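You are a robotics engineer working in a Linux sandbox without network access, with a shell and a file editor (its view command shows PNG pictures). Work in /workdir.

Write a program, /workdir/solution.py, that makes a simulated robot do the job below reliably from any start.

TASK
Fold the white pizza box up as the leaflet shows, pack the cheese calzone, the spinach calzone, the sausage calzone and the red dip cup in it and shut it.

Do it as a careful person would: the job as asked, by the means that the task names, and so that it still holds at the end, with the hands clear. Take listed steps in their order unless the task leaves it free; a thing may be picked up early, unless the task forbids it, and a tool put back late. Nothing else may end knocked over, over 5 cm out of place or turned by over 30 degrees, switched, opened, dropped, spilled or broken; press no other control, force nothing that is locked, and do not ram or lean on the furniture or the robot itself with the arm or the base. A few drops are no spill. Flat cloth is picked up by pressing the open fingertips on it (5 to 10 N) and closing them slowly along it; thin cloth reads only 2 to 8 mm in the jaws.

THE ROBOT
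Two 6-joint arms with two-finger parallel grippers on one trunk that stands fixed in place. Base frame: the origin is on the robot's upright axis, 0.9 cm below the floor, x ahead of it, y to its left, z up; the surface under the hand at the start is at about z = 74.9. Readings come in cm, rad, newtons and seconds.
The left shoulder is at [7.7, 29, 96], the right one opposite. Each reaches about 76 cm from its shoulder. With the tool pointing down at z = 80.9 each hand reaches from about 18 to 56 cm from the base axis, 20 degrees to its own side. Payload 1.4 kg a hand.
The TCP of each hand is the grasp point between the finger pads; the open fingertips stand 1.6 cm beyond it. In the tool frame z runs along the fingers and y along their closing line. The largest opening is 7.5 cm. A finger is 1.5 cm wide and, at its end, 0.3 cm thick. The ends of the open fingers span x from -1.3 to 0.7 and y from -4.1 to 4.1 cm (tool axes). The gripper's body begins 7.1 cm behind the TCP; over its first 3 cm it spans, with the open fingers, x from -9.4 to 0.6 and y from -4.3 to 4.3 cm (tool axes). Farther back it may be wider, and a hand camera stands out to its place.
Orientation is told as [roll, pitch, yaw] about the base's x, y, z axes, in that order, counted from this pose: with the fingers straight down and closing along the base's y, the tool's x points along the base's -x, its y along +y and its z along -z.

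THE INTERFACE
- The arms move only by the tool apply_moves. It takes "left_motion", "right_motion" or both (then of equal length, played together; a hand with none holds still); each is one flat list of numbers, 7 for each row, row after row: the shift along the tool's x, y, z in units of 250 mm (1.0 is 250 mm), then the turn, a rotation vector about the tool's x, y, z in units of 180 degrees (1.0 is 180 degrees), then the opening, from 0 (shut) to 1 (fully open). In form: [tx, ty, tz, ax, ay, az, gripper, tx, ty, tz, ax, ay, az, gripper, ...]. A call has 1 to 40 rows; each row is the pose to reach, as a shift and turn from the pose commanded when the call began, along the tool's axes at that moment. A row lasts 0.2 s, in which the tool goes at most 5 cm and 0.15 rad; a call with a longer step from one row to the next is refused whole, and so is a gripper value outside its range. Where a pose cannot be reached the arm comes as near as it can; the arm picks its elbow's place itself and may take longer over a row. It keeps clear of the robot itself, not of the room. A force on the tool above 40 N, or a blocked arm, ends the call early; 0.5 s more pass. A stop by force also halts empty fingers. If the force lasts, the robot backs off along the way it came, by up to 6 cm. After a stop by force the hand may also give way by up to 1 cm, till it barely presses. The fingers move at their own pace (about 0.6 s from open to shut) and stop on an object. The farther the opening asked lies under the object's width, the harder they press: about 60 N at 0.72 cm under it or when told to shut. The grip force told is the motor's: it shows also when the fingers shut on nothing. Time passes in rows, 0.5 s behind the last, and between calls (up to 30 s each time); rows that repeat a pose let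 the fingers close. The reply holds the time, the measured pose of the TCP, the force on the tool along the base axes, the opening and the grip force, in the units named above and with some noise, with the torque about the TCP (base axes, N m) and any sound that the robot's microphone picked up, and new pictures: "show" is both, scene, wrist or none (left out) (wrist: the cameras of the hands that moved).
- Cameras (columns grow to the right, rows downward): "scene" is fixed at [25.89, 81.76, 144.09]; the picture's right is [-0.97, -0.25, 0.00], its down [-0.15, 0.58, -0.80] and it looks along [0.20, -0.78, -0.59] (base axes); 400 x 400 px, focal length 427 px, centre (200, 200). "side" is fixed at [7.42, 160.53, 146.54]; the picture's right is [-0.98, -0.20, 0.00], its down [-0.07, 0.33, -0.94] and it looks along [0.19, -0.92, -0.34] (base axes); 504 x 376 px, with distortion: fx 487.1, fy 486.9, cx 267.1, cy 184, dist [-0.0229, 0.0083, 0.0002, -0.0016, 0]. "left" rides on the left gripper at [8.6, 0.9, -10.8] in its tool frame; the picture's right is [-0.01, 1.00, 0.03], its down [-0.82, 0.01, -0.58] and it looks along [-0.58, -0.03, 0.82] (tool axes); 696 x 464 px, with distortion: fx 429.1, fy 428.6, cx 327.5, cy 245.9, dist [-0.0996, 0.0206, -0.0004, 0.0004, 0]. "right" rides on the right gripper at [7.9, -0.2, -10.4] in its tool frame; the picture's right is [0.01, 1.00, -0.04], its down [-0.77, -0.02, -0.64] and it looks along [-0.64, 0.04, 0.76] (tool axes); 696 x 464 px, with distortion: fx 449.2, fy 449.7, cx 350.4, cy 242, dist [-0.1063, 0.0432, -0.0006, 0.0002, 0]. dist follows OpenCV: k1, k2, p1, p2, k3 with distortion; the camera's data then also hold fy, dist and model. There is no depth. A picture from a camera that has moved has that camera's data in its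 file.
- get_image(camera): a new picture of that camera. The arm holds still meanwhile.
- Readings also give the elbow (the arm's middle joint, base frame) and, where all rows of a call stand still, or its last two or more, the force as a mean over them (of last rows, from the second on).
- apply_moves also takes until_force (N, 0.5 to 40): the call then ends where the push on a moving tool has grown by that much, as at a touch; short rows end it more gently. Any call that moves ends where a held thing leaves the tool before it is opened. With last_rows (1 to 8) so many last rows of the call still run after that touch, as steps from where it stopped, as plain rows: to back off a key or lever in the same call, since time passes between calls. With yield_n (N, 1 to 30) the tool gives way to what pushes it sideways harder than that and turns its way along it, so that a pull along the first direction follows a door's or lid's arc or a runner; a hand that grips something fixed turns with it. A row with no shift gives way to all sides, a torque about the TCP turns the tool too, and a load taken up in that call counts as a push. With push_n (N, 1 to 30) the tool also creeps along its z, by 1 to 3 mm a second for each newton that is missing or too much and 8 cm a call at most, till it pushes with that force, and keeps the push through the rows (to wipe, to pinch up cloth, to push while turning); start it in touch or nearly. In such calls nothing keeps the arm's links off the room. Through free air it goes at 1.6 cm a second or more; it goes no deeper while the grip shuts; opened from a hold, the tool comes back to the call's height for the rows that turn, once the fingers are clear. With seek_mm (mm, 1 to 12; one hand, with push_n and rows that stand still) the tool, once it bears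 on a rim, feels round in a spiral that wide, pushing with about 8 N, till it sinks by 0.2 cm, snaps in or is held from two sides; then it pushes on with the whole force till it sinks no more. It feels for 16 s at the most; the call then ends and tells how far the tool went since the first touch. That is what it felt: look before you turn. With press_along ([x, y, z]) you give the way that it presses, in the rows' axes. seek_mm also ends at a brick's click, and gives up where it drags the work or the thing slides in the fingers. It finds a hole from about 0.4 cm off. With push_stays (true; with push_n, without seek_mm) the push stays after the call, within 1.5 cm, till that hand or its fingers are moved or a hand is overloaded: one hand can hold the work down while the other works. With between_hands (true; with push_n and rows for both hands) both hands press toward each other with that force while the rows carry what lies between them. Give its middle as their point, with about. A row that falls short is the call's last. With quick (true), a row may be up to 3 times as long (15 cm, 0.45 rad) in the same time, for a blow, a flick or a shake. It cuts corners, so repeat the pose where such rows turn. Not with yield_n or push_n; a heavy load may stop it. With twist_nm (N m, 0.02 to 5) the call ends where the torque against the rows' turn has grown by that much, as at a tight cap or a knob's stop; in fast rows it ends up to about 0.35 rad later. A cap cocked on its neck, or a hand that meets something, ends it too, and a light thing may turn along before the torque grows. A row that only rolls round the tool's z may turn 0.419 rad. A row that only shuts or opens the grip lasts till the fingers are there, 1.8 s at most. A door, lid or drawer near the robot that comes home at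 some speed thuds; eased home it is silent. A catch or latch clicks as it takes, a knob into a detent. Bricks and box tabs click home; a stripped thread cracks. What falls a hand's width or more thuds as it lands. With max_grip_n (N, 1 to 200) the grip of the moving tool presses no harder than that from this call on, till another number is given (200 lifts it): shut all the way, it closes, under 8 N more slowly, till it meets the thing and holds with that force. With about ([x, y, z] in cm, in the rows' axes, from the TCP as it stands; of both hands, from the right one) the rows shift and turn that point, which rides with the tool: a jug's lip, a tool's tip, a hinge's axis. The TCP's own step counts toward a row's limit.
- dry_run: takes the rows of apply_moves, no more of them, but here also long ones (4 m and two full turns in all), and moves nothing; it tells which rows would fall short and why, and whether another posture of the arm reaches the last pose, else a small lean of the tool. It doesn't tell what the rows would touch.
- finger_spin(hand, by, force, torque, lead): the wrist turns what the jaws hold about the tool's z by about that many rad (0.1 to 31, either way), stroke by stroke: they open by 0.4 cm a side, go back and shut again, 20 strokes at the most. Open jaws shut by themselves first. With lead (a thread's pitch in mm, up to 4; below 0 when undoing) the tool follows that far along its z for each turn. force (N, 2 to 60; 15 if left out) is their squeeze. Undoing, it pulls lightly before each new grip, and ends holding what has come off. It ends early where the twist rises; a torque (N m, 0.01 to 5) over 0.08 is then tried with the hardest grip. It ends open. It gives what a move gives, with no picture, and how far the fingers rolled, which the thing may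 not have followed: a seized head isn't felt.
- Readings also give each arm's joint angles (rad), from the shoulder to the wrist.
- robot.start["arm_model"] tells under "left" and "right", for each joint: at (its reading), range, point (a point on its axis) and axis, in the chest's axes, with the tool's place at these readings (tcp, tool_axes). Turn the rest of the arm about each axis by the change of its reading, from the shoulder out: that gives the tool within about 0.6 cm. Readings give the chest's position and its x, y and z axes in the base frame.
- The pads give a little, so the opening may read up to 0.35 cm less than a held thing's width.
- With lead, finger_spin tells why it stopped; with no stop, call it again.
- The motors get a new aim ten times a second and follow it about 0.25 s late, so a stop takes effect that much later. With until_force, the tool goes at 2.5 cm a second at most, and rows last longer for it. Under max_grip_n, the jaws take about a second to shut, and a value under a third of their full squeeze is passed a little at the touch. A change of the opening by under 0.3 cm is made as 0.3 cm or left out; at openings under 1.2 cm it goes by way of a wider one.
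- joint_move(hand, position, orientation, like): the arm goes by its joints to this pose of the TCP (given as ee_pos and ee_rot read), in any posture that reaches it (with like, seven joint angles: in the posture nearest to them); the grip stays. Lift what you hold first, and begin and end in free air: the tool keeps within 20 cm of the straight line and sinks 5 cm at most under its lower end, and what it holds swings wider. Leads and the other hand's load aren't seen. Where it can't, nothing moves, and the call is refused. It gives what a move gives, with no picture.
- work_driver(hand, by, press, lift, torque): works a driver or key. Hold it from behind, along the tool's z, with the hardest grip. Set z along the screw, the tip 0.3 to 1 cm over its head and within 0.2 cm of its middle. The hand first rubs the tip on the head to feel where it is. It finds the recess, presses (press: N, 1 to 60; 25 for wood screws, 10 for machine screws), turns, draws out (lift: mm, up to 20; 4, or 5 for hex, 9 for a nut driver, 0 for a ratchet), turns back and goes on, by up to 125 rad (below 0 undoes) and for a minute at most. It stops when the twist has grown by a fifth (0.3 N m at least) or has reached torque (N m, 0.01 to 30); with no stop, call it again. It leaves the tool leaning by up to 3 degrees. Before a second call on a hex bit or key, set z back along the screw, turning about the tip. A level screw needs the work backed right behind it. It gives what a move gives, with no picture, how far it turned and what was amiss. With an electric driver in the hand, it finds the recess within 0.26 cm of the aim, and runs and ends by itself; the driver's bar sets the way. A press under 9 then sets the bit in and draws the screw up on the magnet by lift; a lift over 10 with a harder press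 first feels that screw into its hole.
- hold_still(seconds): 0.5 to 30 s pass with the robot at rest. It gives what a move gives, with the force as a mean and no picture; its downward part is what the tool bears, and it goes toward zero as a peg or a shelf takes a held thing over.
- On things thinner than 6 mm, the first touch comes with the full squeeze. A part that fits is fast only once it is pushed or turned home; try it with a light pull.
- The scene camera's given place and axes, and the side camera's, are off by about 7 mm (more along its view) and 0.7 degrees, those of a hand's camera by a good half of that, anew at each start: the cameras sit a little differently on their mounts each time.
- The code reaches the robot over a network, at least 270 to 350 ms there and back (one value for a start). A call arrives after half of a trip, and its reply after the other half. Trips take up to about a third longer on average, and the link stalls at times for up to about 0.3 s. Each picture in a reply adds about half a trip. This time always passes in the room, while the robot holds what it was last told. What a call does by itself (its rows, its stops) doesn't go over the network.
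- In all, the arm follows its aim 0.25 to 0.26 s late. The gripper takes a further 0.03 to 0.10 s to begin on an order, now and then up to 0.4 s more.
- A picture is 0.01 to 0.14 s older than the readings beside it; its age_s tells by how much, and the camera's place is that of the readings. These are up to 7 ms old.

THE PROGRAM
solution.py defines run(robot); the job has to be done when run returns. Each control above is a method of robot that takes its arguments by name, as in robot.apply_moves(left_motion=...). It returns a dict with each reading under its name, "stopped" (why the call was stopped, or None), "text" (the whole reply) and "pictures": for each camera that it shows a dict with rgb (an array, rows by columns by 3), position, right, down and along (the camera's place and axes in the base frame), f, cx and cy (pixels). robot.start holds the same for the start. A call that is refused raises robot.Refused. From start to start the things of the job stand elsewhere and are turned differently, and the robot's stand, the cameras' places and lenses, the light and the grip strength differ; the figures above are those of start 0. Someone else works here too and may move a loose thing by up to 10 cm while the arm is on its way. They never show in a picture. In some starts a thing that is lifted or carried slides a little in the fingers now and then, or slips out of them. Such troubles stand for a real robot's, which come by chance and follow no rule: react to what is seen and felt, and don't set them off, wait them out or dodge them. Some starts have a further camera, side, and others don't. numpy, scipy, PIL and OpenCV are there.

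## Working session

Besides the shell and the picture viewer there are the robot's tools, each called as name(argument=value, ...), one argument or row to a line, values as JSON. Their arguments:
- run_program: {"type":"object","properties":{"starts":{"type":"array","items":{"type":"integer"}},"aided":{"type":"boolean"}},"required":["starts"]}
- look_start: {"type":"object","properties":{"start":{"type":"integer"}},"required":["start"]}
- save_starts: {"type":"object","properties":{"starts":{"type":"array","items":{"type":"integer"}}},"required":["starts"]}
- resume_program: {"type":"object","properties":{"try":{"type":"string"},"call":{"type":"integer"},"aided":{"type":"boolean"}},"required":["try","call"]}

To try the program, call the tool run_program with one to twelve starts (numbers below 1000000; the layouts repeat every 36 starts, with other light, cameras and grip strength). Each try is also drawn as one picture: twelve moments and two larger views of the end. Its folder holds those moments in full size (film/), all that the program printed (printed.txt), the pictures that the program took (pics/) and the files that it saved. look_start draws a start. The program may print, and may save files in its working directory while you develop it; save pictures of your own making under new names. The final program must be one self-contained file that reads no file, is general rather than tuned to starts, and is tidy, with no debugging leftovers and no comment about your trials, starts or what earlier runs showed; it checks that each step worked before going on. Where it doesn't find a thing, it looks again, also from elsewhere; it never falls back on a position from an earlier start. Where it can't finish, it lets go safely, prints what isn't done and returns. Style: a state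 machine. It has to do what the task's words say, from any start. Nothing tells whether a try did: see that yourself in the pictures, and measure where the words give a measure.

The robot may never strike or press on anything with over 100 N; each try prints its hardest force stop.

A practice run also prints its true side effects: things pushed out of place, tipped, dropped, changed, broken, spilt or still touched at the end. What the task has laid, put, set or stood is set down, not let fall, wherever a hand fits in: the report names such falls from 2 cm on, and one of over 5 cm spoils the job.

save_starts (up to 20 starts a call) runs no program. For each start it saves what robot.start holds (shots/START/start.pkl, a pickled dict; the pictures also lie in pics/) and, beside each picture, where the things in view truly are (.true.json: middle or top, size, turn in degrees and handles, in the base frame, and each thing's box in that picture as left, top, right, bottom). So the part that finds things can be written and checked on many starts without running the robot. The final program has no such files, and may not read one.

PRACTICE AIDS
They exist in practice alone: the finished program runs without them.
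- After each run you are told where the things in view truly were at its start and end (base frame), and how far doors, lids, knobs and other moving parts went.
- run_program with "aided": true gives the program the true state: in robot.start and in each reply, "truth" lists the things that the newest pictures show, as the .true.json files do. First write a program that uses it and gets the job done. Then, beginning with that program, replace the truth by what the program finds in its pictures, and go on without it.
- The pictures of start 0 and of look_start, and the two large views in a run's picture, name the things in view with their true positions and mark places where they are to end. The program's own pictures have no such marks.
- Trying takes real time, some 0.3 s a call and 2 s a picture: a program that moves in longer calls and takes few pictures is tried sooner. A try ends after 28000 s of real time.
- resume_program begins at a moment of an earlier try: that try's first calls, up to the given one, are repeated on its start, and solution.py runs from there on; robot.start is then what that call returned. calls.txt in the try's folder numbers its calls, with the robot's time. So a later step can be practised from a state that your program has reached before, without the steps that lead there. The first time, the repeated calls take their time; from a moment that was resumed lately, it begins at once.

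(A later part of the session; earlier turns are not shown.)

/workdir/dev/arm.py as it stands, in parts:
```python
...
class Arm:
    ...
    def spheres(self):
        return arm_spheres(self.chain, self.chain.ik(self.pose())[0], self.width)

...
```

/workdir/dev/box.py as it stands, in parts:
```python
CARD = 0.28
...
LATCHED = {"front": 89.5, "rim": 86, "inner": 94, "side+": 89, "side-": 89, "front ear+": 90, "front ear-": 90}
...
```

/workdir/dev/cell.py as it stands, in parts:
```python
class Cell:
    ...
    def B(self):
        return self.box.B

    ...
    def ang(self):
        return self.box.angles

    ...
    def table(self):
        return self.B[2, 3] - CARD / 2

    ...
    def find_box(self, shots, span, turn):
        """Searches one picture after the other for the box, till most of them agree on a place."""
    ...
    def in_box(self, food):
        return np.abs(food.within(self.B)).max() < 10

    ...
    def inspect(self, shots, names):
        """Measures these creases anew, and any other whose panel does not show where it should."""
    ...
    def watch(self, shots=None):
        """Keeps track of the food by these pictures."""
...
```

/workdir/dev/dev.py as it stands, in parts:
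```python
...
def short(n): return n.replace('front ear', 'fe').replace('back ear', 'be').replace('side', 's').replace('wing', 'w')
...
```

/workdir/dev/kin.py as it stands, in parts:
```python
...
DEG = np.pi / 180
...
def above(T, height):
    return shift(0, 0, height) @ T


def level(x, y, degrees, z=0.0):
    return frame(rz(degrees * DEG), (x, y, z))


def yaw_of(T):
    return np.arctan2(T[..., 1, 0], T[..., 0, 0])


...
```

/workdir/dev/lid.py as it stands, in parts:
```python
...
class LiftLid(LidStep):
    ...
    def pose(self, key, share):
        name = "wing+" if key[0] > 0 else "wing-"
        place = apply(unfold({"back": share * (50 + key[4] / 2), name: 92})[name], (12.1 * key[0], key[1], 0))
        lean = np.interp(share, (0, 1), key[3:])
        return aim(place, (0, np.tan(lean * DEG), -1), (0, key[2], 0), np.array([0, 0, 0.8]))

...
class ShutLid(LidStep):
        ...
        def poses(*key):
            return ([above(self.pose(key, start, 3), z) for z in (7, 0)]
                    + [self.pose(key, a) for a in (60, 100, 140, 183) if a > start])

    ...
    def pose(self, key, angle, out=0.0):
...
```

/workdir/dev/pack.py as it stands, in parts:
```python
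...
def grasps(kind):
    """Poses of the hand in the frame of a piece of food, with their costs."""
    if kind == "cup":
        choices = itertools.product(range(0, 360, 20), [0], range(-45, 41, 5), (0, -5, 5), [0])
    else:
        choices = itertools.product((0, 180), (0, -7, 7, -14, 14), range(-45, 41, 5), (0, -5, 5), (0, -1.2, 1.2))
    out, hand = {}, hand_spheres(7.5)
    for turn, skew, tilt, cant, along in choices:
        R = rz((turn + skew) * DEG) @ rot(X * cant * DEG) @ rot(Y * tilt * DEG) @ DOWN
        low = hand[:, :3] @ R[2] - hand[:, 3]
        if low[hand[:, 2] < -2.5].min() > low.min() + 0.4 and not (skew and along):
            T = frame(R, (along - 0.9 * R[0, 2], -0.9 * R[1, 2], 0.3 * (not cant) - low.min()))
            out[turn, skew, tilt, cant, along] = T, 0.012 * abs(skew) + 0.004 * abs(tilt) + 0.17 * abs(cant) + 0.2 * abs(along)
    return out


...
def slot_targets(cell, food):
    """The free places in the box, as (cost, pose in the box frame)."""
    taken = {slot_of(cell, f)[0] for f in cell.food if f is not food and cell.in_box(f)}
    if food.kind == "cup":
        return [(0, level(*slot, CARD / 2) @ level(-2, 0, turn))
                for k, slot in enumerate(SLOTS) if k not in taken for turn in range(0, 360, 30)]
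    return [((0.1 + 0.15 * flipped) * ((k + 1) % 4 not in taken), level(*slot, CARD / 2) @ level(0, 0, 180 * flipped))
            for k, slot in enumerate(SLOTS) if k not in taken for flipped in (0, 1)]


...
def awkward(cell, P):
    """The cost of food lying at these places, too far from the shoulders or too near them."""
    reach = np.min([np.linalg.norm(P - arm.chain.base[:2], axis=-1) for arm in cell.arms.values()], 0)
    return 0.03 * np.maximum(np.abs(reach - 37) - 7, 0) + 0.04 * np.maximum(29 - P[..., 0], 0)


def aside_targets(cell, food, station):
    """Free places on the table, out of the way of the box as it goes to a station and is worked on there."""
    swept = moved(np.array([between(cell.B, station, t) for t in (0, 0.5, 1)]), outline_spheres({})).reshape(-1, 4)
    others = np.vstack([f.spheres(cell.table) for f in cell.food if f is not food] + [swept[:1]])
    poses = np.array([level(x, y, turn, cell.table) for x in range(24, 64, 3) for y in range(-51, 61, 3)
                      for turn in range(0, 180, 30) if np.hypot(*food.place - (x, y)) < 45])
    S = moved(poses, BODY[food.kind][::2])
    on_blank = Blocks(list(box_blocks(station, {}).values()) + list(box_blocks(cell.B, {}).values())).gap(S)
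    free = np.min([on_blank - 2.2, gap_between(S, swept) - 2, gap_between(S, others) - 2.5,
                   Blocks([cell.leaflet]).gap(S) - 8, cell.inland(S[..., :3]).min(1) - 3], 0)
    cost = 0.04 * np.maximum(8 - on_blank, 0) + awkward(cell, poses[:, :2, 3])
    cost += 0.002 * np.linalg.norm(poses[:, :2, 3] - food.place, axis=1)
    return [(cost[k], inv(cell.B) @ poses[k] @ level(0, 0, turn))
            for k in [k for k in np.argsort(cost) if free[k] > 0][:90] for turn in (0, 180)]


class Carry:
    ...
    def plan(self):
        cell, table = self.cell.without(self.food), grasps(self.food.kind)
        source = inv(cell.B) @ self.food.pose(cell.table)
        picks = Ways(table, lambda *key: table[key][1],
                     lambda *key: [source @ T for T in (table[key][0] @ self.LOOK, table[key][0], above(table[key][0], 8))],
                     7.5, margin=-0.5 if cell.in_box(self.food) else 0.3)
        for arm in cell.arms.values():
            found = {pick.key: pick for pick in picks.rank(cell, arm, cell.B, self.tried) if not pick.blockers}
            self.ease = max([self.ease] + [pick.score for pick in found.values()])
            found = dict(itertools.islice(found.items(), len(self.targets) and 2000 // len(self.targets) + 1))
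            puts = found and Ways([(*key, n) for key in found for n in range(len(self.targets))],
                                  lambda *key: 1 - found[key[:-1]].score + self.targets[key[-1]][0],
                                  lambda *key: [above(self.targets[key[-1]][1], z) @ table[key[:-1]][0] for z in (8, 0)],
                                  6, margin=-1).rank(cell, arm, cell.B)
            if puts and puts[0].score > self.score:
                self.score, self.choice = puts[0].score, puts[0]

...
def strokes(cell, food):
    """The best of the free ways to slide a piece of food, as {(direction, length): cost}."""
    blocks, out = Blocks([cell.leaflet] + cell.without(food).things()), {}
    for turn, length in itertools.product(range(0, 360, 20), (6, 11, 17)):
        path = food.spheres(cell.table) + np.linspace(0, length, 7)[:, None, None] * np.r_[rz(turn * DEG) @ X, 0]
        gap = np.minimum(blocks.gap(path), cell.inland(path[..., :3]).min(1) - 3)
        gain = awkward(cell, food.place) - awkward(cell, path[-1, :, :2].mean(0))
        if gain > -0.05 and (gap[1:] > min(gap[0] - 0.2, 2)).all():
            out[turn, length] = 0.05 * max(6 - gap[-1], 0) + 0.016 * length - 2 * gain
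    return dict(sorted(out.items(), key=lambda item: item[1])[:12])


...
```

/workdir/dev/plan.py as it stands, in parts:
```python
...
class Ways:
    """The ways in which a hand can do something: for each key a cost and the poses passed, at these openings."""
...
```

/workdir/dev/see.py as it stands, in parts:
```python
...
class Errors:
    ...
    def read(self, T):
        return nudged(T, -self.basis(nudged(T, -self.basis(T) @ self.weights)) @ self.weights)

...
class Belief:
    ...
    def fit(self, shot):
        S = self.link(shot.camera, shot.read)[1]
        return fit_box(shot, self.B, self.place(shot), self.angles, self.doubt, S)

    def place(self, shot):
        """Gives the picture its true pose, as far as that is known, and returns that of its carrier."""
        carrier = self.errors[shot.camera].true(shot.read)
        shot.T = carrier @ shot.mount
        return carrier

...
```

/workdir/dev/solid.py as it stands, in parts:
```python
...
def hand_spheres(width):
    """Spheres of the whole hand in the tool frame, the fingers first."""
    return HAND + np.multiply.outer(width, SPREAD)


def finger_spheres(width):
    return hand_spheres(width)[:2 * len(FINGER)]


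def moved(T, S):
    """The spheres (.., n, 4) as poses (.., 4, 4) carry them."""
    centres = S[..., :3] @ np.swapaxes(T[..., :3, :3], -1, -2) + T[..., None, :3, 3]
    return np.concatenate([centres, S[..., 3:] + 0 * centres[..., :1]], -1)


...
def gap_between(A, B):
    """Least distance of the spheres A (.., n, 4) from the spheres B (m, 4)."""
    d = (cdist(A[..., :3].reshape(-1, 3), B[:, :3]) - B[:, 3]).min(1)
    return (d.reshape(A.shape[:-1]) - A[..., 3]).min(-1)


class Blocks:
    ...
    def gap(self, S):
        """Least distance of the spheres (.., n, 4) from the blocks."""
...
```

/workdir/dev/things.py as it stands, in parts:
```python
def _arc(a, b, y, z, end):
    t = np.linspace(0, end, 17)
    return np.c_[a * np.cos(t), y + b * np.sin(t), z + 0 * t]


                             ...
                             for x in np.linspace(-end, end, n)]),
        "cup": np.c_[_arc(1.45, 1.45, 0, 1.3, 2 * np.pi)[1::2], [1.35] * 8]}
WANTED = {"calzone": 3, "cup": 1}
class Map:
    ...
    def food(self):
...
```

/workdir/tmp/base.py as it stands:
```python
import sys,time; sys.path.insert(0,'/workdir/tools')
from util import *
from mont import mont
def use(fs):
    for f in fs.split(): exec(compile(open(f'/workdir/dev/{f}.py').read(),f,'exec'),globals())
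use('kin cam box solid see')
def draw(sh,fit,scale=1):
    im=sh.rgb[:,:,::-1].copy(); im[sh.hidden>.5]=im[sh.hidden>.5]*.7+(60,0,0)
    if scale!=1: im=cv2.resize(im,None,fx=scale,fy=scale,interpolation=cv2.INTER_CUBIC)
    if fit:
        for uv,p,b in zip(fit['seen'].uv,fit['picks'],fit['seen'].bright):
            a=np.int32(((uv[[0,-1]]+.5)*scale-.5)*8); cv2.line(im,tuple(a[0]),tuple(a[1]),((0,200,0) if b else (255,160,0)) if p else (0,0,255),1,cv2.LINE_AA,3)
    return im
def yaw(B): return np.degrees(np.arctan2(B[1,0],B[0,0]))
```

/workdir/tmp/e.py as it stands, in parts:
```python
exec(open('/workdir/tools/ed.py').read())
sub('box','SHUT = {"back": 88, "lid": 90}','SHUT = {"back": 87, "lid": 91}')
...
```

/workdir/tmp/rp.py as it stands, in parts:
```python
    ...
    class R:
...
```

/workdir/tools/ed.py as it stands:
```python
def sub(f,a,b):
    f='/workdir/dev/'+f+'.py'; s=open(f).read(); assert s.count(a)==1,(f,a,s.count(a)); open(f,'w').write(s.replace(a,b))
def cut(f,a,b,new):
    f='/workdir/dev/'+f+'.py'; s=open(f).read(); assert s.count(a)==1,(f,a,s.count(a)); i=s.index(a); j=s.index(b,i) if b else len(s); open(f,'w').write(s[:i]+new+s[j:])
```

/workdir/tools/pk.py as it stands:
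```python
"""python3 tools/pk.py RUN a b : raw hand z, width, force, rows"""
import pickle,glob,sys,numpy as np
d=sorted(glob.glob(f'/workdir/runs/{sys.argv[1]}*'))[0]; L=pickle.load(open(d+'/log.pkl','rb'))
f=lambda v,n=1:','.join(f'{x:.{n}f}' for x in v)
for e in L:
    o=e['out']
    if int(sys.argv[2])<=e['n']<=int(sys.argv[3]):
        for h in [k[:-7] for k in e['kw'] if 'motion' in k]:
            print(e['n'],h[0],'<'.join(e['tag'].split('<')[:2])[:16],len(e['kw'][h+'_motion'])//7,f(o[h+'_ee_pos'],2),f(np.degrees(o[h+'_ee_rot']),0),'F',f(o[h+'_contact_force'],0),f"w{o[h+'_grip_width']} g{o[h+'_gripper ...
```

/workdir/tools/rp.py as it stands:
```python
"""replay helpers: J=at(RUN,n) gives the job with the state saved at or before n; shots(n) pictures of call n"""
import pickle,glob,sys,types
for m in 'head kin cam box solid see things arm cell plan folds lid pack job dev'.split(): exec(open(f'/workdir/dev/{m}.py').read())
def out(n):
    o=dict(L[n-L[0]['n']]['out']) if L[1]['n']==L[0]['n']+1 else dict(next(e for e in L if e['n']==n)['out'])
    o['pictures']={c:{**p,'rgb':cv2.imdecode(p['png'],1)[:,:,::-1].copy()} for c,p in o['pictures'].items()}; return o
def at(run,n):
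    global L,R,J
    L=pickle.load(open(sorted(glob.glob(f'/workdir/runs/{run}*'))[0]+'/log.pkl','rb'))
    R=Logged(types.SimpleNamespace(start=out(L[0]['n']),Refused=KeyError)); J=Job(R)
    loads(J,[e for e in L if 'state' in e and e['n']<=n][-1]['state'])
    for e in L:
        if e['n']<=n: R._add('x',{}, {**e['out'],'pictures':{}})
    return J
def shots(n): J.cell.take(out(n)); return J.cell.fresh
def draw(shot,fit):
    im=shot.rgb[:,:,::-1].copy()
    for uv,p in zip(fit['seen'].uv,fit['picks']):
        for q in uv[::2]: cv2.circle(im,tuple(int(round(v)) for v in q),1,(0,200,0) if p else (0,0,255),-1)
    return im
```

```bash
cd /workdir && export OMP_NUM_THREADS=1; python3 tools/pk.py 089_start365 463 472; cat > tmp/c2.py <<'E'
exec(open('/workdir/tools/rp.py').read())
J=at('089_start365',462); c=J.cell
for f in c.food: print(f.kind,f.place.round(1),round(f.yaw/DEG),round(f.doubt,1))
print({n:(t['centre'],t['yaw']) for n,t in R.food.items()})
f=[f for f in c.food if f.kind=='calzone' and f.place[1]<-30][0]; cup=[f for f in c.food if f.kind=='cup'][0]
T=f.pose(c.table)@grasps('calzone')[180,0,-30,0,0][0]
for z in (0,1,2,3): print(z,gap_between(moved(above(T,z),hand_spheres(7.5)),cup.spheres(c.table)))
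s=shots(464)[0]; c.watch()
for f in c.food: print(f.kind,f.place.round(1),round(f.yaw/DEG),round(f.doubt,1))
cv2.imwrite('/workdir/tmp/a.png',s.rgb[:,:,::-1])
E
python3 tmp/c2.py
```

```text
463 l go<park 21 28.28,43.66,96.64 2,-8,27 F 4,2,1 w7.5 g0.1   
464 r go<carry 8 33.77,-40.14,83.79 -1,-34,-53 F 0,0,2 w7.48 g0.1   
465 r line<pick 7 38.81,-45.28,81.03 -1,-35,-55 F -4,1,1 w7.48 g0.0   
466 r line<pick 6 38.73,-45.31,77.95 -1,-35,-55 F -0,1,2 w7.48 g0.0   
467 r line<touch_down 3 38.58,-45.24,77.30 -1,-34,-55 F 1,2,5 w7.48 g0.0   
468 r bear<touch_down 3 38.57,-45.17,77.22 -1,-34,-54 F 2,2,9 w7.46 g0.0   
469 r line<pick 10 38.60,-45.28,77.62 -1,-34,-55 F 0,0,2 w7.48 g0.1   
470 r pick<carry 11 38.66,-45.28,77.70 -1,-35,-55 F 1,0,-0 w4.72 g5.3 4  
471 r line<pick 5 38.55,-45.24,80.55 -1,-34,-55 F -1,-1,-5 w4.72 g5.4   
472 r go<bring 27 39.36,13.54,83.77 2,-35,-2 F -4,-8,-1 w4.72 g5.1   
calzone [47.9 14.7] 89 0.4
calzone [ 38.1 -45.4] 126 0.3
calzone [24.2 43.8] 169 0.3
cup [ 45.2 -42.6] 0 0.4
{'cheese calzone': ([48.9, 14.1, 76.2], 88.0), 'spinach calzone': ([38.9, -45.2, 75.9], 125.0), 'sausage calzone': ([24.7, 43.5, 75.9], 169.0), 'red dip cup': ([45.1, -43.5, 76.2], -100.0)}
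0 0.8064349314476783
1 0.9353210361581915
2 1.333864596122158
3 1.965765134317495
calzone [47.9 14.7] 89 0.4
calzone [ 38.1 -45.4] 126 0.3
calzone [24.2 43.8] 169 0.3
cup [ 45.2 -42.6] 0 0.4
```

View /workdir/tmp/a.png

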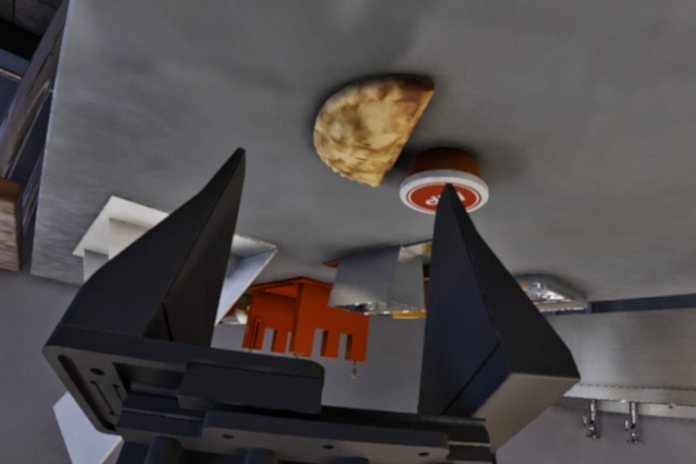

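```bash
cd /workdir && grep -n "BODY" dev/*.py tools/mock.py | cut -c1-150; python3 - <<'E'
exec(open('/workdir/tools/ed.py').read())
sub('things','''        "cup": np.c_[_arc(1.45, 1.45, 0, 1.3, 2 * np.pi)[1::2], [1.35] * 8]}''','''        "cup": np.r_[np.c_[_arc(1.45, 1.45, 0, 1.3, 2 * np.pi)[1::2], [1.35] * 8],
                     np.c_[_arc(2.3, 2.3, 0, 2.2, 2 * np.pi)[1:], [0.55] * 16]]}''')
sub('pack','''0.012 * abs(skew) + 0.004''','''0.0022 * skew ** 2 + 0.004''')
sub('pack','''        picks = Ways(table, lambda *key: table[key][1],
''','''        others = np.vstack([f.spheres(cell.table) for f in cell.food if not cell.in_box(f)] + [np.zeros((1, 4))])
        fingers = moved(self.food.pose(cell.table) @ np.array([T for T, _ in table.values()]), finger_spheres(7.5))
        crowded = dict(zip(table, 0.4 * np.maximum(1.8 - gap_between(fingers, others), 0)))
        picks = Ways(table, lambda *key: table[key][1] + crowded[key],
''')
sub('pack','''    cost = 0.04 * np.maximum(8 - on_blank, 0) + awkward(cell, poses[:, :2, 3])
    cost += 0.002 * np.linalg.norm(poses[:, :2, 3] - food.place, axis=1)''','''    cost = 0.04 * np.maximum(8 - on_blank, 0) + 0.06 * np.maximum(5 - gap_between(S, others), 0)
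    cost += awkward(cell, poses[:, :2, 3]) + 0.002 * np.linalg.norm(poses[:, :2, 3] - food.place, axis=1)''')
sub('pack','''(gap[1:] > min(gap[0] - 0.2, 2)).all():''','''(gap[1:] > np.clip(gap[0] - 0.2, -0.7, 2)).all():''')
sub('pack','''        return [(0, level(*slot, CARD / 2) @ level(-2, 0, turn))
                for k, slot in enumerate(SLOTS) if k not in taken for turn in range(0, 360, 30)]''','''        return [(0, level(5.2 * np.sign(x), 0.3 + 5.9 * np.sign(y), turn, CARD / 2))
                for k, (x, y, _) in enumerate(SLOTS) if k not in taken for turn in range(0, 360, 30)]''')
E
export OMP_NUM_THREADS=1; cat > tmp/c3.py <<'E'
exec(open('/workdir/tools/rp.py').read())
J=at('089_start365',420); c=J.cell
for e in L:
    if 420<=e['n']<=434: print(e['n'],e['tag'][:40],list(e['out']['pictures']))
print(c.B[:3,3],{k:round(v) for k,v in c.ang.items()},R.tru)
E
python3 tmp/c3.py; cat dev/see.py
```

```text
dev/pack.py:62:    S = moved(poses, BODY[food.kind][::2])
dev/pack.py:149:        arm.burden = moved(inv(held), BODY[food.kind])
dev/things.py:9:BODY = {"calzone": np.array([(x, y, 1.05, 1.05) for y, end, n in ((-1.6, 4.2, 5), (0.1, 3.2, 4), (1.5, 1.0, 2))
dev/things.py:108:        return moved(self.pose(z), BODY[self.kind])
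420 through<swing<bend_over<work<flaps []
421 bear<release<release_both<recover []
422 jaws<release<release_both<recover []
423 line<rise<release<release_both<recover []
424 bear<release<release_both<recover []
425 jaws<release<release_both<recover []
426 line<rise<release<release_both<recover []
427 resync<release_both<recover []
428 resync<release_both<recover []
429 go<park<view<overview<recover []
430 go<view<overview<recover ['left']
431 go<park<view<overview<recover []
432 go<view<overview<recover ['right']
433 go<park<recover []
434 snap<recover ['scene']
[43.49618932 16.29220398 75.35478536] {'base': 0, 'front': 90, 'rim': 86, 'inner': 94, 'back': 0, 'lid': 0, 'flap': 22, 'side+': 89, 'wing+': 91, 'back ear+': 90, 'front ear+': 90, 'side-': 89, 'wing-': 89, 'back ear-': 90, 'front ear-': 90} {'base': 0.0, 'front': 89.5, 'rim': 81.3, 'inner': 97.9, 'back': -0.0, 'lid': 0.0, 'flap': 137.8, 'side+': 88.8, 'wing+': 90.9, 'back ear+': 89.1, 'front ear+': 89.6, 'side-': 88.8, 'wing-': 88.8, 'back ear-': 88.9, 'front ear-': 89.6}
NAMES = list(PANELS)


def _pieces():
    """Short pieces of the blank's edges: panel number, sample points and outward normal."""
    out = []
    for k, outline in [(k, PANELS[n][3]) for k, n in enumerate(NAMES)] + [(0, slot[::-1]) for slot in SLOTS]:
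        for a, b in zip(outline, np.roll(outline, -1, 0)):
            length = np.linalg.norm(b - a)
            if length > 1.2:
                t = np.r_[b - a, 0] / length
                along = np.linspace(0.3, length - 0.3, 7 * int(length / 3.8 + 1)).reshape(-1, 7, 1)
                out += [(k, np.r_[a, 0] + t * s, cross(t, Z)) for s in along]
    return [np.array(v) for v in zip(*out)]


def _partner(k, point):
    """Number of the panel that joins this one at a point of its outline, or its own on a cut edge."""
    for name, (parent, *_) in PANELS.items():
        if parent and NAMES[k] in (name, parent) and abs(apply(inv(crease(name)), point)[0]) < 0.01:
            return NAMES.index(name) + NAMES.index(parent) - k
    return k


OWNER, EDGE, OUTWARD = _pieces()
PARTNER = np.array([_partner(k, piece[3]) for k, piece in zip(OWNER, EDGE)])
CUT = PARTNER == OWNER


def panel_poses(angles):
    return np.array(list(unfold(angles).values()))


def first_hit(U, eye, rays):
    """Number of the panel that each ray meets first (or -1), and after how many of its lengths."""
    best, which = np.full(len(rays), np.inf), np.full(len(rays), -1)
    for k, T in enumerate(U):
        e, d = apply(inv(T), eye), rays @ T[:3, :3]
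        t = (np.sign(e[2]) * CARD / 2 - e[2]) / (d[:, 2] + 1e-12)
        near = np.nonzero((t > 0) & (t < best))[0]
        near = near[within(PANELS[NAMES[k]][3], e + t[near, None] * d[near])]
        best[near], which[near] = t[near], k
    return which, best


class Outline:
    """The edges of the box that a camera should see from the pose C (box frame)."""

    def __init__(self, shot, C, angles):
        U, eye = panel_poses(angles), C[:3, 3]
        facing = np.sign(np.einsum("ki,ki->k", eye - U[:, :3, 3], U[:, :3, 2]))
        faces = U[:, :3, 2] * facing[:, None]
        local = EDGE + (facing[OWNER] * CARD / 2)[:, None, None] * Z
        R = U[OWNER, :3, :3]
        P = np.einsum("kij,knj->kni", R, local) + U[OWNER, None, :3, 3]
        uv = shot.project(P, C)
        run = uv[:, -1] - uv[:, 0]
        length = np.linalg.norm(run, axis=1) + 1e-9
        normal = run[:, ::-1] * (1, -1) / length[:, None]
        outward, sight = np.einsum("kij,kj->ki", R, OUTWARD), P[:, 3] - eye
        normal *= np.sign(((shot.project(P[:, 3] + 0.1 * outward, C) - uv[:, 3]) * normal).sum(1))[:, None]
        distance = np.linalg.norm(sight, axis=1)
        # A cut edge that faces the camera shows its flutes as a brown band, this many pixels off the face's edge.
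        band = ((shot.project(P[:, 3] - faces[OWNER] * CARD / 2, C) - uv[:, 3]) * normal).sum(1)
        band *= CUT & ((outward * sight).sum(1) < 0) & (np.abs(band) > 0.7) & (P[:, 3, 2] > 1)
        probes = np.clip(uv[:, ::3] + np.multiply.outer((-2.5, 2.5), normal)[:, :, None], -50, shot.size + 50)
        (own, behind), depth = (v.reshape(2, -1, 3) for v in first_hit(U, eye, shot.rays(probes, C)))
        faced = (own == OWNER[:, None]).all(1)
        alike = ((behind >= 0) & (np.einsum("kni,ki->kn", faces[behind], faces[OWNER]) > 0.8)).any(1)
        bare = (depth > (P[:, ::3] - eye) @ C[:3, 2] - 0.5).all((0, 2))
        keep = (((faced & ~alike) | (bare & (band != 0))) & (length > 5)
                & (shot.inside(uv, 4) & (sample(shot.hidden, uv) < 0.5)).all(1))
        self.owner, self.local, self.points, self.cut = OWNER[keep], local[keep, 3], P[keep], CUT[keep]
        self.uv, self.normal, self.band, self.faced = uv[keep], normal[keep], band[keep], faced[keep]
        self.joint = (~CUT & (behind == PARTNER[:, None]).any(1))[keep]
        self.bright = ((behind < 0).all(1) & (faces[OWNER, 2] > 0.85))[keep]
        self.noise = np.hypot(0.5, np.where(self.bright, 0.05, 0.14) * shot.K[0, 0] / distance[keep])

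    def responses(self, shot, reach):
        """The step in brightness and the strength of a brown band across each piece, from -reach to reach pixels."""
        s = np.arange(-reach - 18, reach + 19)
        uv = np.linspace(self.uv[:, :-1], self.uv[:, 1:], 3, endpoint=False, axis=2).reshape(-1, 18, 1, 2)
        S = (uv + self.normal[:, None, None] * s[:, None]).reshape(-1, len(s), 2)
        light, warmth, shown = (v.reshape(-1, 6, 3, len(s)).mean(2) for v in (
            sample(shot.light, S), sample(shot.warmth, S), shot.inside(S) & (sample(shot.hidden, S) < 0.5)))

        def at(v, offset):
            return np.take_along_axis(v, np.arange(18, len(s) - 18) + np.reshape(offset, (-1, 1, 1)), 2)

        shown = at(shown, 0) == 1
        d = np.sort((at(light, -2) + at(light, -1) - at(light, 1) - at(light, 2)) * shown / 2, 1)
        falling, rising = d[:, 1:3].mean(1), -d[:, 3:5].mean(1)
        wide = np.minimum(np.abs(self.band) + 2.5, 18).astype(int)
        brown = (at(warmth, 0) - np.maximum(at(warmth, -wide), at(warmth, wide))) * shown
        # In a glare, a mere crease looks brown too.
        brown *= np.clip((228 - np.exp(at(light, 0))) / 20, 0, 1)
        return (np.where(self.bright[:, None], falling, np.maximum(falling, rising)),
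                brown.reshape(len(brown), 3, 2, -1).mean(2).min(1))

    def candidates(self, shot, reach):
        """For each piece, the offsets of the edges found near it and their odds against chance."""
        found = []
        for step, brown, bright, band, faced in zip(*self.responses(shot, reach), self.bright, self.band, self.faced):
            kinds = [(step, 0, *((0.14, 400) if bright else (0.08, 80)))] * int(faced and abs(band) < 1.5)
            kinds += [(brown, band, np.clip(0.06 * abs(band), 0.05, 0.2), 3000)] * int(band != 0)
            offsets, odds = [], []
            for d, off, full, best in kinds:
                k = 1 + np.nonzero((d[1:-1] > np.maximum(d[:-2], full / 4 if off else 0.02)) & (d[1:-1] >= d[2:]))[0]
                offsets.append(k - reach - off + 0.5 * (d[k - 1] - d[k + 1]) / (d[k - 1] - 2 * d[k] + d[k + 1]))
                odds.append(best * np.minimum(d[k] / full, 1) ** 2)
            found.append((np.concatenate(offsets), np.concatenate(odds)))
        return found


def match(J, noise, candidates, mean, P, beam=40):
    """Picks at most one candidate for each piece so that all agree. Gives estimate, covariance, evidence, picks."""
    x, P, score, picks = mean[None], P[None], np.zeros(1), np.zeros((1, len(J)), bool)
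    for k in sorted(range(len(J)), key=lambda k: (-candidates[k][1].max(initial=0), k * 0.618 % 1)):
        offset, odds = candidates[k]
        gain = P @ J[k]
        var = gain @ J[k] + noise[k] ** 2
        miss = offset - (x @ J[k])[:, None]
        gains = np.log(odds) - (miss ** 2 / var[:, None] + np.log(2 * np.pi * var)[:, None]) / 2
        table = score[:, None] + np.c_[gains, np.where((gains.max(1, initial=0) > 0) & (var < 2 * noise[k] ** 2), -99, 0)]
        h, c = np.unravel_index(np.argsort(-table, None)[:beam], table.shape)
        used = c < len(offset)
        K = gain[h] * (used / var[h])[:, None]
        x = x[h] + K * np.c_[miss, np.zeros(len(x))][h, c, None]
        P, score, picks = P[h] - K[:, :, None] * gain[h, None], table[h, c], picks[h]
        picks[:, k] = used
    return x[0], P[0], score[0], picks[0]


def nudged(T, twist):
    return frame(rot(twist[3:6]) @ T[:3, :3], T[:3, 3] + twist[:3])


def fit_box(shot, B, carrier, angles, doubt, S):
    """Fits the box to a picture: a small move of the camera's carrier (covariance S) and changes of the angles."""
    mount, free = inv(carrier) @ shot.T, [n for n in NAMES if doubt[n] > 0]
    prior = np.diag(np.r_[np.zeros(6), [doubt[n] ** 2 for n in free]])
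    prior[:6, :6] = S
    small = np.r_[[1e-2] * 3, [1e-4] * 3, [1e-2] * len(free)]

    def state(x):
        return inv(B) @ nudged(carrier, x) @ mount, {**angles, **{n: angles[n] + d for n, d in zip(free, x[6:])}}

    x, P = np.zeros(len(prior)), prior
    for _ in range(3):
        seen = Outline(shot, *state(x))
        if len(seen.uv) < 2:
            return None

        def offsets(x):
            C, a = state(x)
            T = panel_poses(a)[seen.owner]
            return (shot.project(np.einsum("kij,kj->ki", T[:, :3, :3], seen.local) + T[:, :3, 3], C) * seen.normal).sum(1)

        J = (np.array([offsets(x + d) for d in np.diag(small)]) - offsets(x)).T / small
        reach = int(np.clip(3 * np.sqrt(np.einsum("ki,ij,kj->k", J, P + 0.1 * prior, J).max()) + 5, 8, 130))
        candidates = seen.candidates(shot, reach)
        step, P, evidence, picks = match(J, seen.noise, candidates, -x, prior)
        x = x + step
        if np.abs(J @ step).max() < 2:
            break
    due = np.where(np.abs(seen.band) > 1.5, 4.0, np.where(seen.bright | (np.abs(seen.band) > 1), 2.0, 0.7))
    each = [(np.log(odds / (2.5 * noise)) - ((offsets - at) / noise) ** 2 / 2).max(initial=-least)
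            for (offsets, odds), at, noise, least in zip(candidates, J @ step, seen.noise, due)]
    support = dict(zip(NAMES, np.bincount(seen.owner, each * seen.cut, len(NAMES))))
    # A crease between two faces in sight shows at any angle, so it is no evidence for one.
    evidence -= due @ ~picks + seen.joint @ np.array(each)
    return dict(move=x[:6], cov=P[:6, :6], angles=state(x)[1], doubt=dict(zip(free, np.sqrt(np.diag(P)[6:]))),
                evidence=evidence, share=(due @ picks + 4) / (due.sum() + 4), support=support, seen=seen, picks=picks)


class Errors:
    """How a true pose differs from the one read: linear in weights that the filter learns."""

    WAVES = np.random.default_rng(1).normal(size=(12, 12)) * np.r_[[1 / 22] * 3, [0.6] * 9]

    def __init__(self, chain=None):
        self.chain = chain
        self.weights = np.zeros(21 + 12 * len(self.WAVES) if chain else 6)

    def basis(self, T):
        if not self.chain:
            return np.diag([0.8] * 3 + [0.011] * 3)
        J, R, none = self.chain.jacobian(self.chain.ik(T)[0]), T[:3, :3], np.zeros((3, 3))
        phase = self.WAVES @ np.r_[T[:3, 3], R.ravel()]
        waves = np.r_[np.cos(phase), np.sin(phase)] / np.sqrt(len(phase))
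        return np.hstack([np.r_[0 * J[:3], J[3:]] * 0.04, J * 0.008, np.r_[R, none] * 0.3, np.r_[np.eye(3), none] * 0.4,
                          np.r_[none, R] * 0.01, np.kron(waves, np.diag([0.25] * 3 + [0.007] * 3))])

    def true(self, T):
        return nudged(T, self.basis(T) @ self.weights)

    def read(self, T):
        return nudged(T, -self.basis(nudged(T, -self.basis(T) @ self.weights)) @ self.weights)

    def roughly_read(self, T, q):
        """As read, for many poses with their joint angles, by the largest terms alone."""
        turn = 0.04 * self.weights[:6] @ self.chain.joints(q)[1]
        out = shift(*-0.4 * self.weights[15:18]) @ T
        out[..., :3, :3] = Rot.from_rotvec(-turn.reshape(-1, 3)).as_matrix().reshape(*turn.shape, 3) @ T[..., :3, :3]
        return out


class Belief:
    """The box's place and crease angles, and the errors of the arms and the scene camera (a Kalman filter)."""

    SLACK = np.diag([0.07] * 3 + [0.003] * 3) ** 2

    def __init__(self, errors):
        self.errors = errors
        ends = np.cumsum([4] + [len(e.weights) for e in errors.values()])
        self.part = {n: slice(a, b) for n, a, b in zip(errors, ends, ends[1:])}
        self.P = np.eye(ends[-1])
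        self.B = shift(41, 7, 74.3)
        self.angles, self.doubt = dict.fromkeys(NAMES, 0.0), dict.fromkeys(NAMES, 0.0)

    @property
    def latched(self):
        return self.angles["rim"] == LATCHED["rim"]

    def assume(self, guess=()):
        """Takes the crease angles as roughly known, but for those of flat panels and of a latched front."""
        self.angles.update(guess)
        self.doubt = {n: 0.0 if a == 0 or self.latched and n in LATCHED else 4.5 for n, a in self.angles.items()}

    def loosen(self, cm, degrees):
        self.P[[0, 1, 3], [0, 1, 3]] += np.square([cm, cm, degrees * DEG])

    def link(self, camera, read):
        """How the state moves the camera's carrier against the box."""
        H = np.zeros((6, len(self.P)))
        H[:3, :3], H[:, 3] = -np.eye(3), -np.r_[cross(Z, read[:3, 3] - self.B[:3, 3]), Z]
        H[:, self.part[camera]] = self.errors[camera].basis(read)
        return H, H @ self.P @ H.T + self.SLACK * (0.01 if camera == "scene" else 1)

    def fit(self, shot):
        S = self.link(shot.camera, shot.read)[1]
        return fit_box(shot, self.B, self.place(shot), self.angles, self.doubt, S)

    def place(self, shot):
        """Gives the picture its true pose, as far as that is known, and returns that of its carrier."""
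        carrier = self.errors[shot.camera].true(shot.read)
        shot.T = carrier @ shot.mount
        return carrier

    def study(self, shot):
        """Learns from a picture if it agrees. Gives its evidence and verdict: 1 agrees, -1 doesn't, 0 shows nothing."""
        fit = self.fit(shot)
        if not fit:
            return 0.0, 0
        verdict = -1 if fit["share"] <= 0.6 else int(fit["evidence"] > 12)
        if verdict > 0:
            self.learn(shot, fit)
        return fit["evidence"], verdict

    def learn(self, shot, fit):
        H, S = self.link(shot.camera, shot.read)
        K = np.linalg.solve(S, H @ self.P).T
        self.correct(K @ fit["move"], K @ (S - fit["cov"]) @ K.T)
        self.angles.update(fit["angles"])
        self.doubt.update({n: max(d, 1.5) for n, d in fit["doubt"].items()})
        self.place(shot)

    def correct(self, change, gain):
        self.P -= (gain + gain.T) / 2
        self.B = frame(rz(change[3]) @ self.B[:3, :3], self.B[:3, 3] + change[:3])
        for name, e in self.errors.items():
            e.weights = e.weights + change[self.part[name]]


def search_box(shot, B, angles, span, turn):
    """The box's most likely poses within span (cm) and turn (degrees) of B, by its edges in a distant picture."""
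    cm = shot.K[0, 0] / np.linalg.norm(shot.T[:3, 3] - B[:3, 3])
    white = cv2.GaussianBlur(shot.light - shot.warmth, (0, 0), 0.15 * cm)
    gx, gy = (cv2.Sobel(white, cv2.CV_32F, *d) * (shot.hidden < 0.5) for d in ((1, 0), (0, 1)))
    size, way = np.minimum(1.25 * np.hypot(gx, gy) * float(np.hypot(1, 0.15 * cm)), 1), np.arctan2(-gy, -gx)
    maps = [size * (np.cos(way - k * np.pi / 8) > 0.94) for k in range(16)]
    maps = np.array([cv2.GaussianBlur(cv2.dilate(m, np.ones((int(1.2 * cm) + 1,) * 2)), (0, 0), 0.4 * cm) for m in maps])
    maps = np.concatenate([maps - maps.mean(0) / 2, np.maximum(maps, np.roll(maps, 8, 0)) - maps.mean(0)])
    maps[:, [0, -1]] = maps[:, :, [0, -1]] = 0
    grid = np.arange(-span, span + 0.1, 1.25)
    moves = np.array([(x, y, 0) for x in grid for y in grid])
    bare = copy.copy(shot)
    bare.hidden, bare.inside = 0 * shot.hidden, lambda uv, margin: True
    found = []
    for a in np.arange(-turn, turn + 0.1, 3):
        T = B @ frame(rz(a * DEG))
        seen = Outline(bare, inv(T) @ shot.T, angles)
        uv = shot.project(apply(T, seen.points[:, ::3]) + moves[:, None, None])
        run = (uv[:, :, 2] - uv[:, :, 0]) @ (1, 1j)
        normal = run * (seen.normal @ (1, 1j)) / ((seen.uv[:, -1] - seen.uv[:, 0]) @ (1, 1j))
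        u, v = np.moveaxis(np.clip(np.rint(uv[:, :, 1]), 0, shot.size - 1).astype(int), -1, 0)
        score = maps[np.rint(np.angle(normal) * 8 / np.pi).astype(int) % 16 + 16 * ~seen.bright, v, u] @ seen.faced
        found.append((score.max(), shift(*moves[score.argmax()]) @ T))
    peaks = [f for k, f in enumerate(found) if f[0] == max(g[0] for g in found[max(k - 2, 0):k + 3])]
    return [T for _, T in sorted(peaks, key=lambda f: -f[0])[:4]]


def find_tip(shot, grey, place):
    """Pixel of a dark fingertip that is expected at this place of the tool frame, or None."""
    near, ahead = shot.pixels(apply(inv(shot.mount), [place, place + (0.4, 0, 0.6)]))
    d = unit(ahead - near)
    n = np.array([-d[1], d[0]])
    a, b = np.meshgrid(np.arange(-60, 40, 0.5), np.arange(-45, 45, 0.5), indexing="ij")
    g = sample(grey, near + a[..., None] * d + b[..., None] * n)
    dark, bright = np.percentile(g[:10], 12), np.percentile(g[-60:], 30)
    if bright < dark + 50:
        return None
    mask = cv2.morphologyEx((g < (dark + bright) / 2).astype(np.uint8), cv2.MORPH_OPEN, np.ones((5, 5), np.uint8))
    labels = cv2.connectedComponents(mask)[1]
    if not labels[0].any():
        return None
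    mask = labels == np.bincount(labels[0][labels[0] > 0]).argmax()
    top = np.nonzero(mask.any(1))[0].max()
    if not 8 < top < 190 or mask[top - 8].sum() > 34:
        return None
    return near + (a[top, 0] + 0.25) * d + b[top - 4][mask[top - 4]].mean() * n


def tool_offset(shots):
    """Where the open fingers stand against where the camera's data put them, from several pictures, or None."""
    shot, grey = shots[0], np.max([s.grey for s in shots], 0)
    tips = np.array([(0.7, 3.85, 1.35), (0.7, -3.85, 1.35)])
    found = [find_tip(shot, grey, p) for p in tips]
    if found[0] is None or found[1] is None:
        return None
    fit = least_squares(lambda x: (shot.pixels(apply(inv(shot.mount), tips + x)) - found).ravel(), np.zeros(3))
    return shift(*fit.x) if np.abs(fit.fun).max() < 3.5 else None
```

```bash
cd /workdir && export OMP_NUM_THREADS=1; cat > tmp/c3.py <<'E'
exec(open('/workdir/tools/rp.py').read())
import time
J=at('089_start365',434); J=at('089_start365',420); c=J.cell
S=[shots(n)[0] for n in (434,430,432)]
pr=lambda: print(c.B[:3,3].round(1),round(yaw_of(c.B)/DEG),{short(k):round(v) for k,v in c.ang.items() if k not in LATCHED},round(time.process_time()))
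pr()
for k in range(2):
    c.find_box(S,15,45); pr()
    c.inspect(S[1:],['flap']); pr()
ims=[draw(s,c.box.fit(s)) for s in S]; ims[0]=cv2.copyMakeBorder(ims[0],0,64,0,0,0)
cv2.imwrite('/workdir/tmp/a.png',np.hstack(ims))
E
python3 tmp/c3.py
```

```text
[43.5 16.3 75.4] 178 {'base': 0, 'back': 0, 'lid': 0, 'flap': 22, 'w+': 91, 'be+': 90, 'w-': 89, 'be-': 90} 1
[43.1 16.9 75.5] 178 {'base': 0, 'back': 0, 'lid': 0, 'flap': 12, 'w+': 93, 'be+': 91, 'w-': 86, 'be-': 89} 2
[43.1 16.9 75.5] 178 {'base': 0, 'back': 0, 'lid': 0, 'flap': 82, 'w+': 94, 'be+': 90, 'w-': 87, 'be-': 89} 9
[43.2 16.9 75.5] 177 {'base': 0, 'back': 0, 'lid': 0, 'flap': 83, 'w+': 94, 'be+': 88, 'w-': 87, 'be-': 89} 10
[43.2 16.9 75.5] 178 {'base': 0, 'back': 0, 'lid': 0, 'flap': 84, 'w+': 94, 'be+': 88, 'w-': 87, 'be-': 89} 16
```

View /workdir/tmp/a.png

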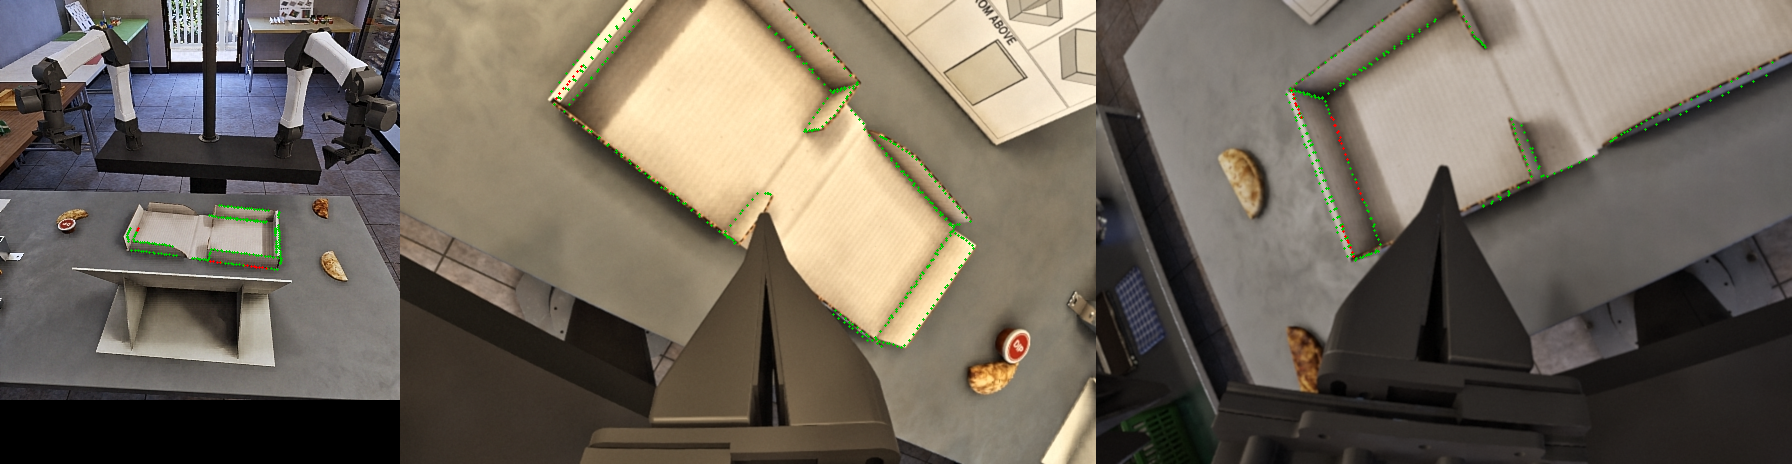

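```bash
cd /workdir && cat dev/x3.py mockall; echo 'MAXFAULT = 9
Job.VISITS.update({State.SHUT: 8, State.PACK: 20, State.FIND_FOOD: 7})' > dev/x8.py; ./mk x8; export OMP_NUM_THREADS=1; (python3 tools/mock.py 0 3 11 13 15 17 > tmp/m1.txt 2>&1 & python3 tools/mock.py 18 20 22 23 25 26 > tmp/m2.txt 2>&1; wait); cat tmp/m1.txt tmp/m2.txt | cut -c1-250
```

```text
MAXFAULT = 3
Job.VISITS.update({State.SIDES: 14, State.EARS: 14, State.FRONT: 6, State.FLAPS: 14, State.PACK: 10, State.SHUT: 6, State.CHECK: 2})
CHEAT = True
#!/bin/bash
export OMP_NUM_THREADS=1 OPENBLAS_NUM_THREADS=1
cd /workdir; python3 tools/mock.py $(seq 0 2 35) > tmp/m0.txt 2>&1 & python3 tools/mock.py $(seq 1 2 35) > tmp/m1.txt 2>&1; wait
0 [586] END CHECK faults 0 cpu 24 moves 7 carries 6
3 [605] END CHECK faults 0 cpu 28 moves 10 carries 5
11 [565] END CHECK faults 0 cpu 26 moves 4 carries 6
13 [538] END CHECK faults 0 cpu 29 moves 4 carries 4
15 [587] END CHECK faults 0 cpu 33 moves 10 carries 5
17 [577] END CHECK faults 0 cpu 22 moves 5 carries 6
18 [562] END CHECK faults 0 cpu 15 moves 8 carries 4
20 [564] END CHECK faults 0 cpu 29 moves 4 carries 6
22 [556] END CHECK faults 0 cpu 18 moves 3 carries 6
23 [569] END CHECK faults 0 cpu 16 moves 4 carries 6
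25 [553] END CHECK faults 0 cpu 21 moves 2 carries 6
26 [545] END CHECK faults 0 cpu 21 moves 5 carries 4
```

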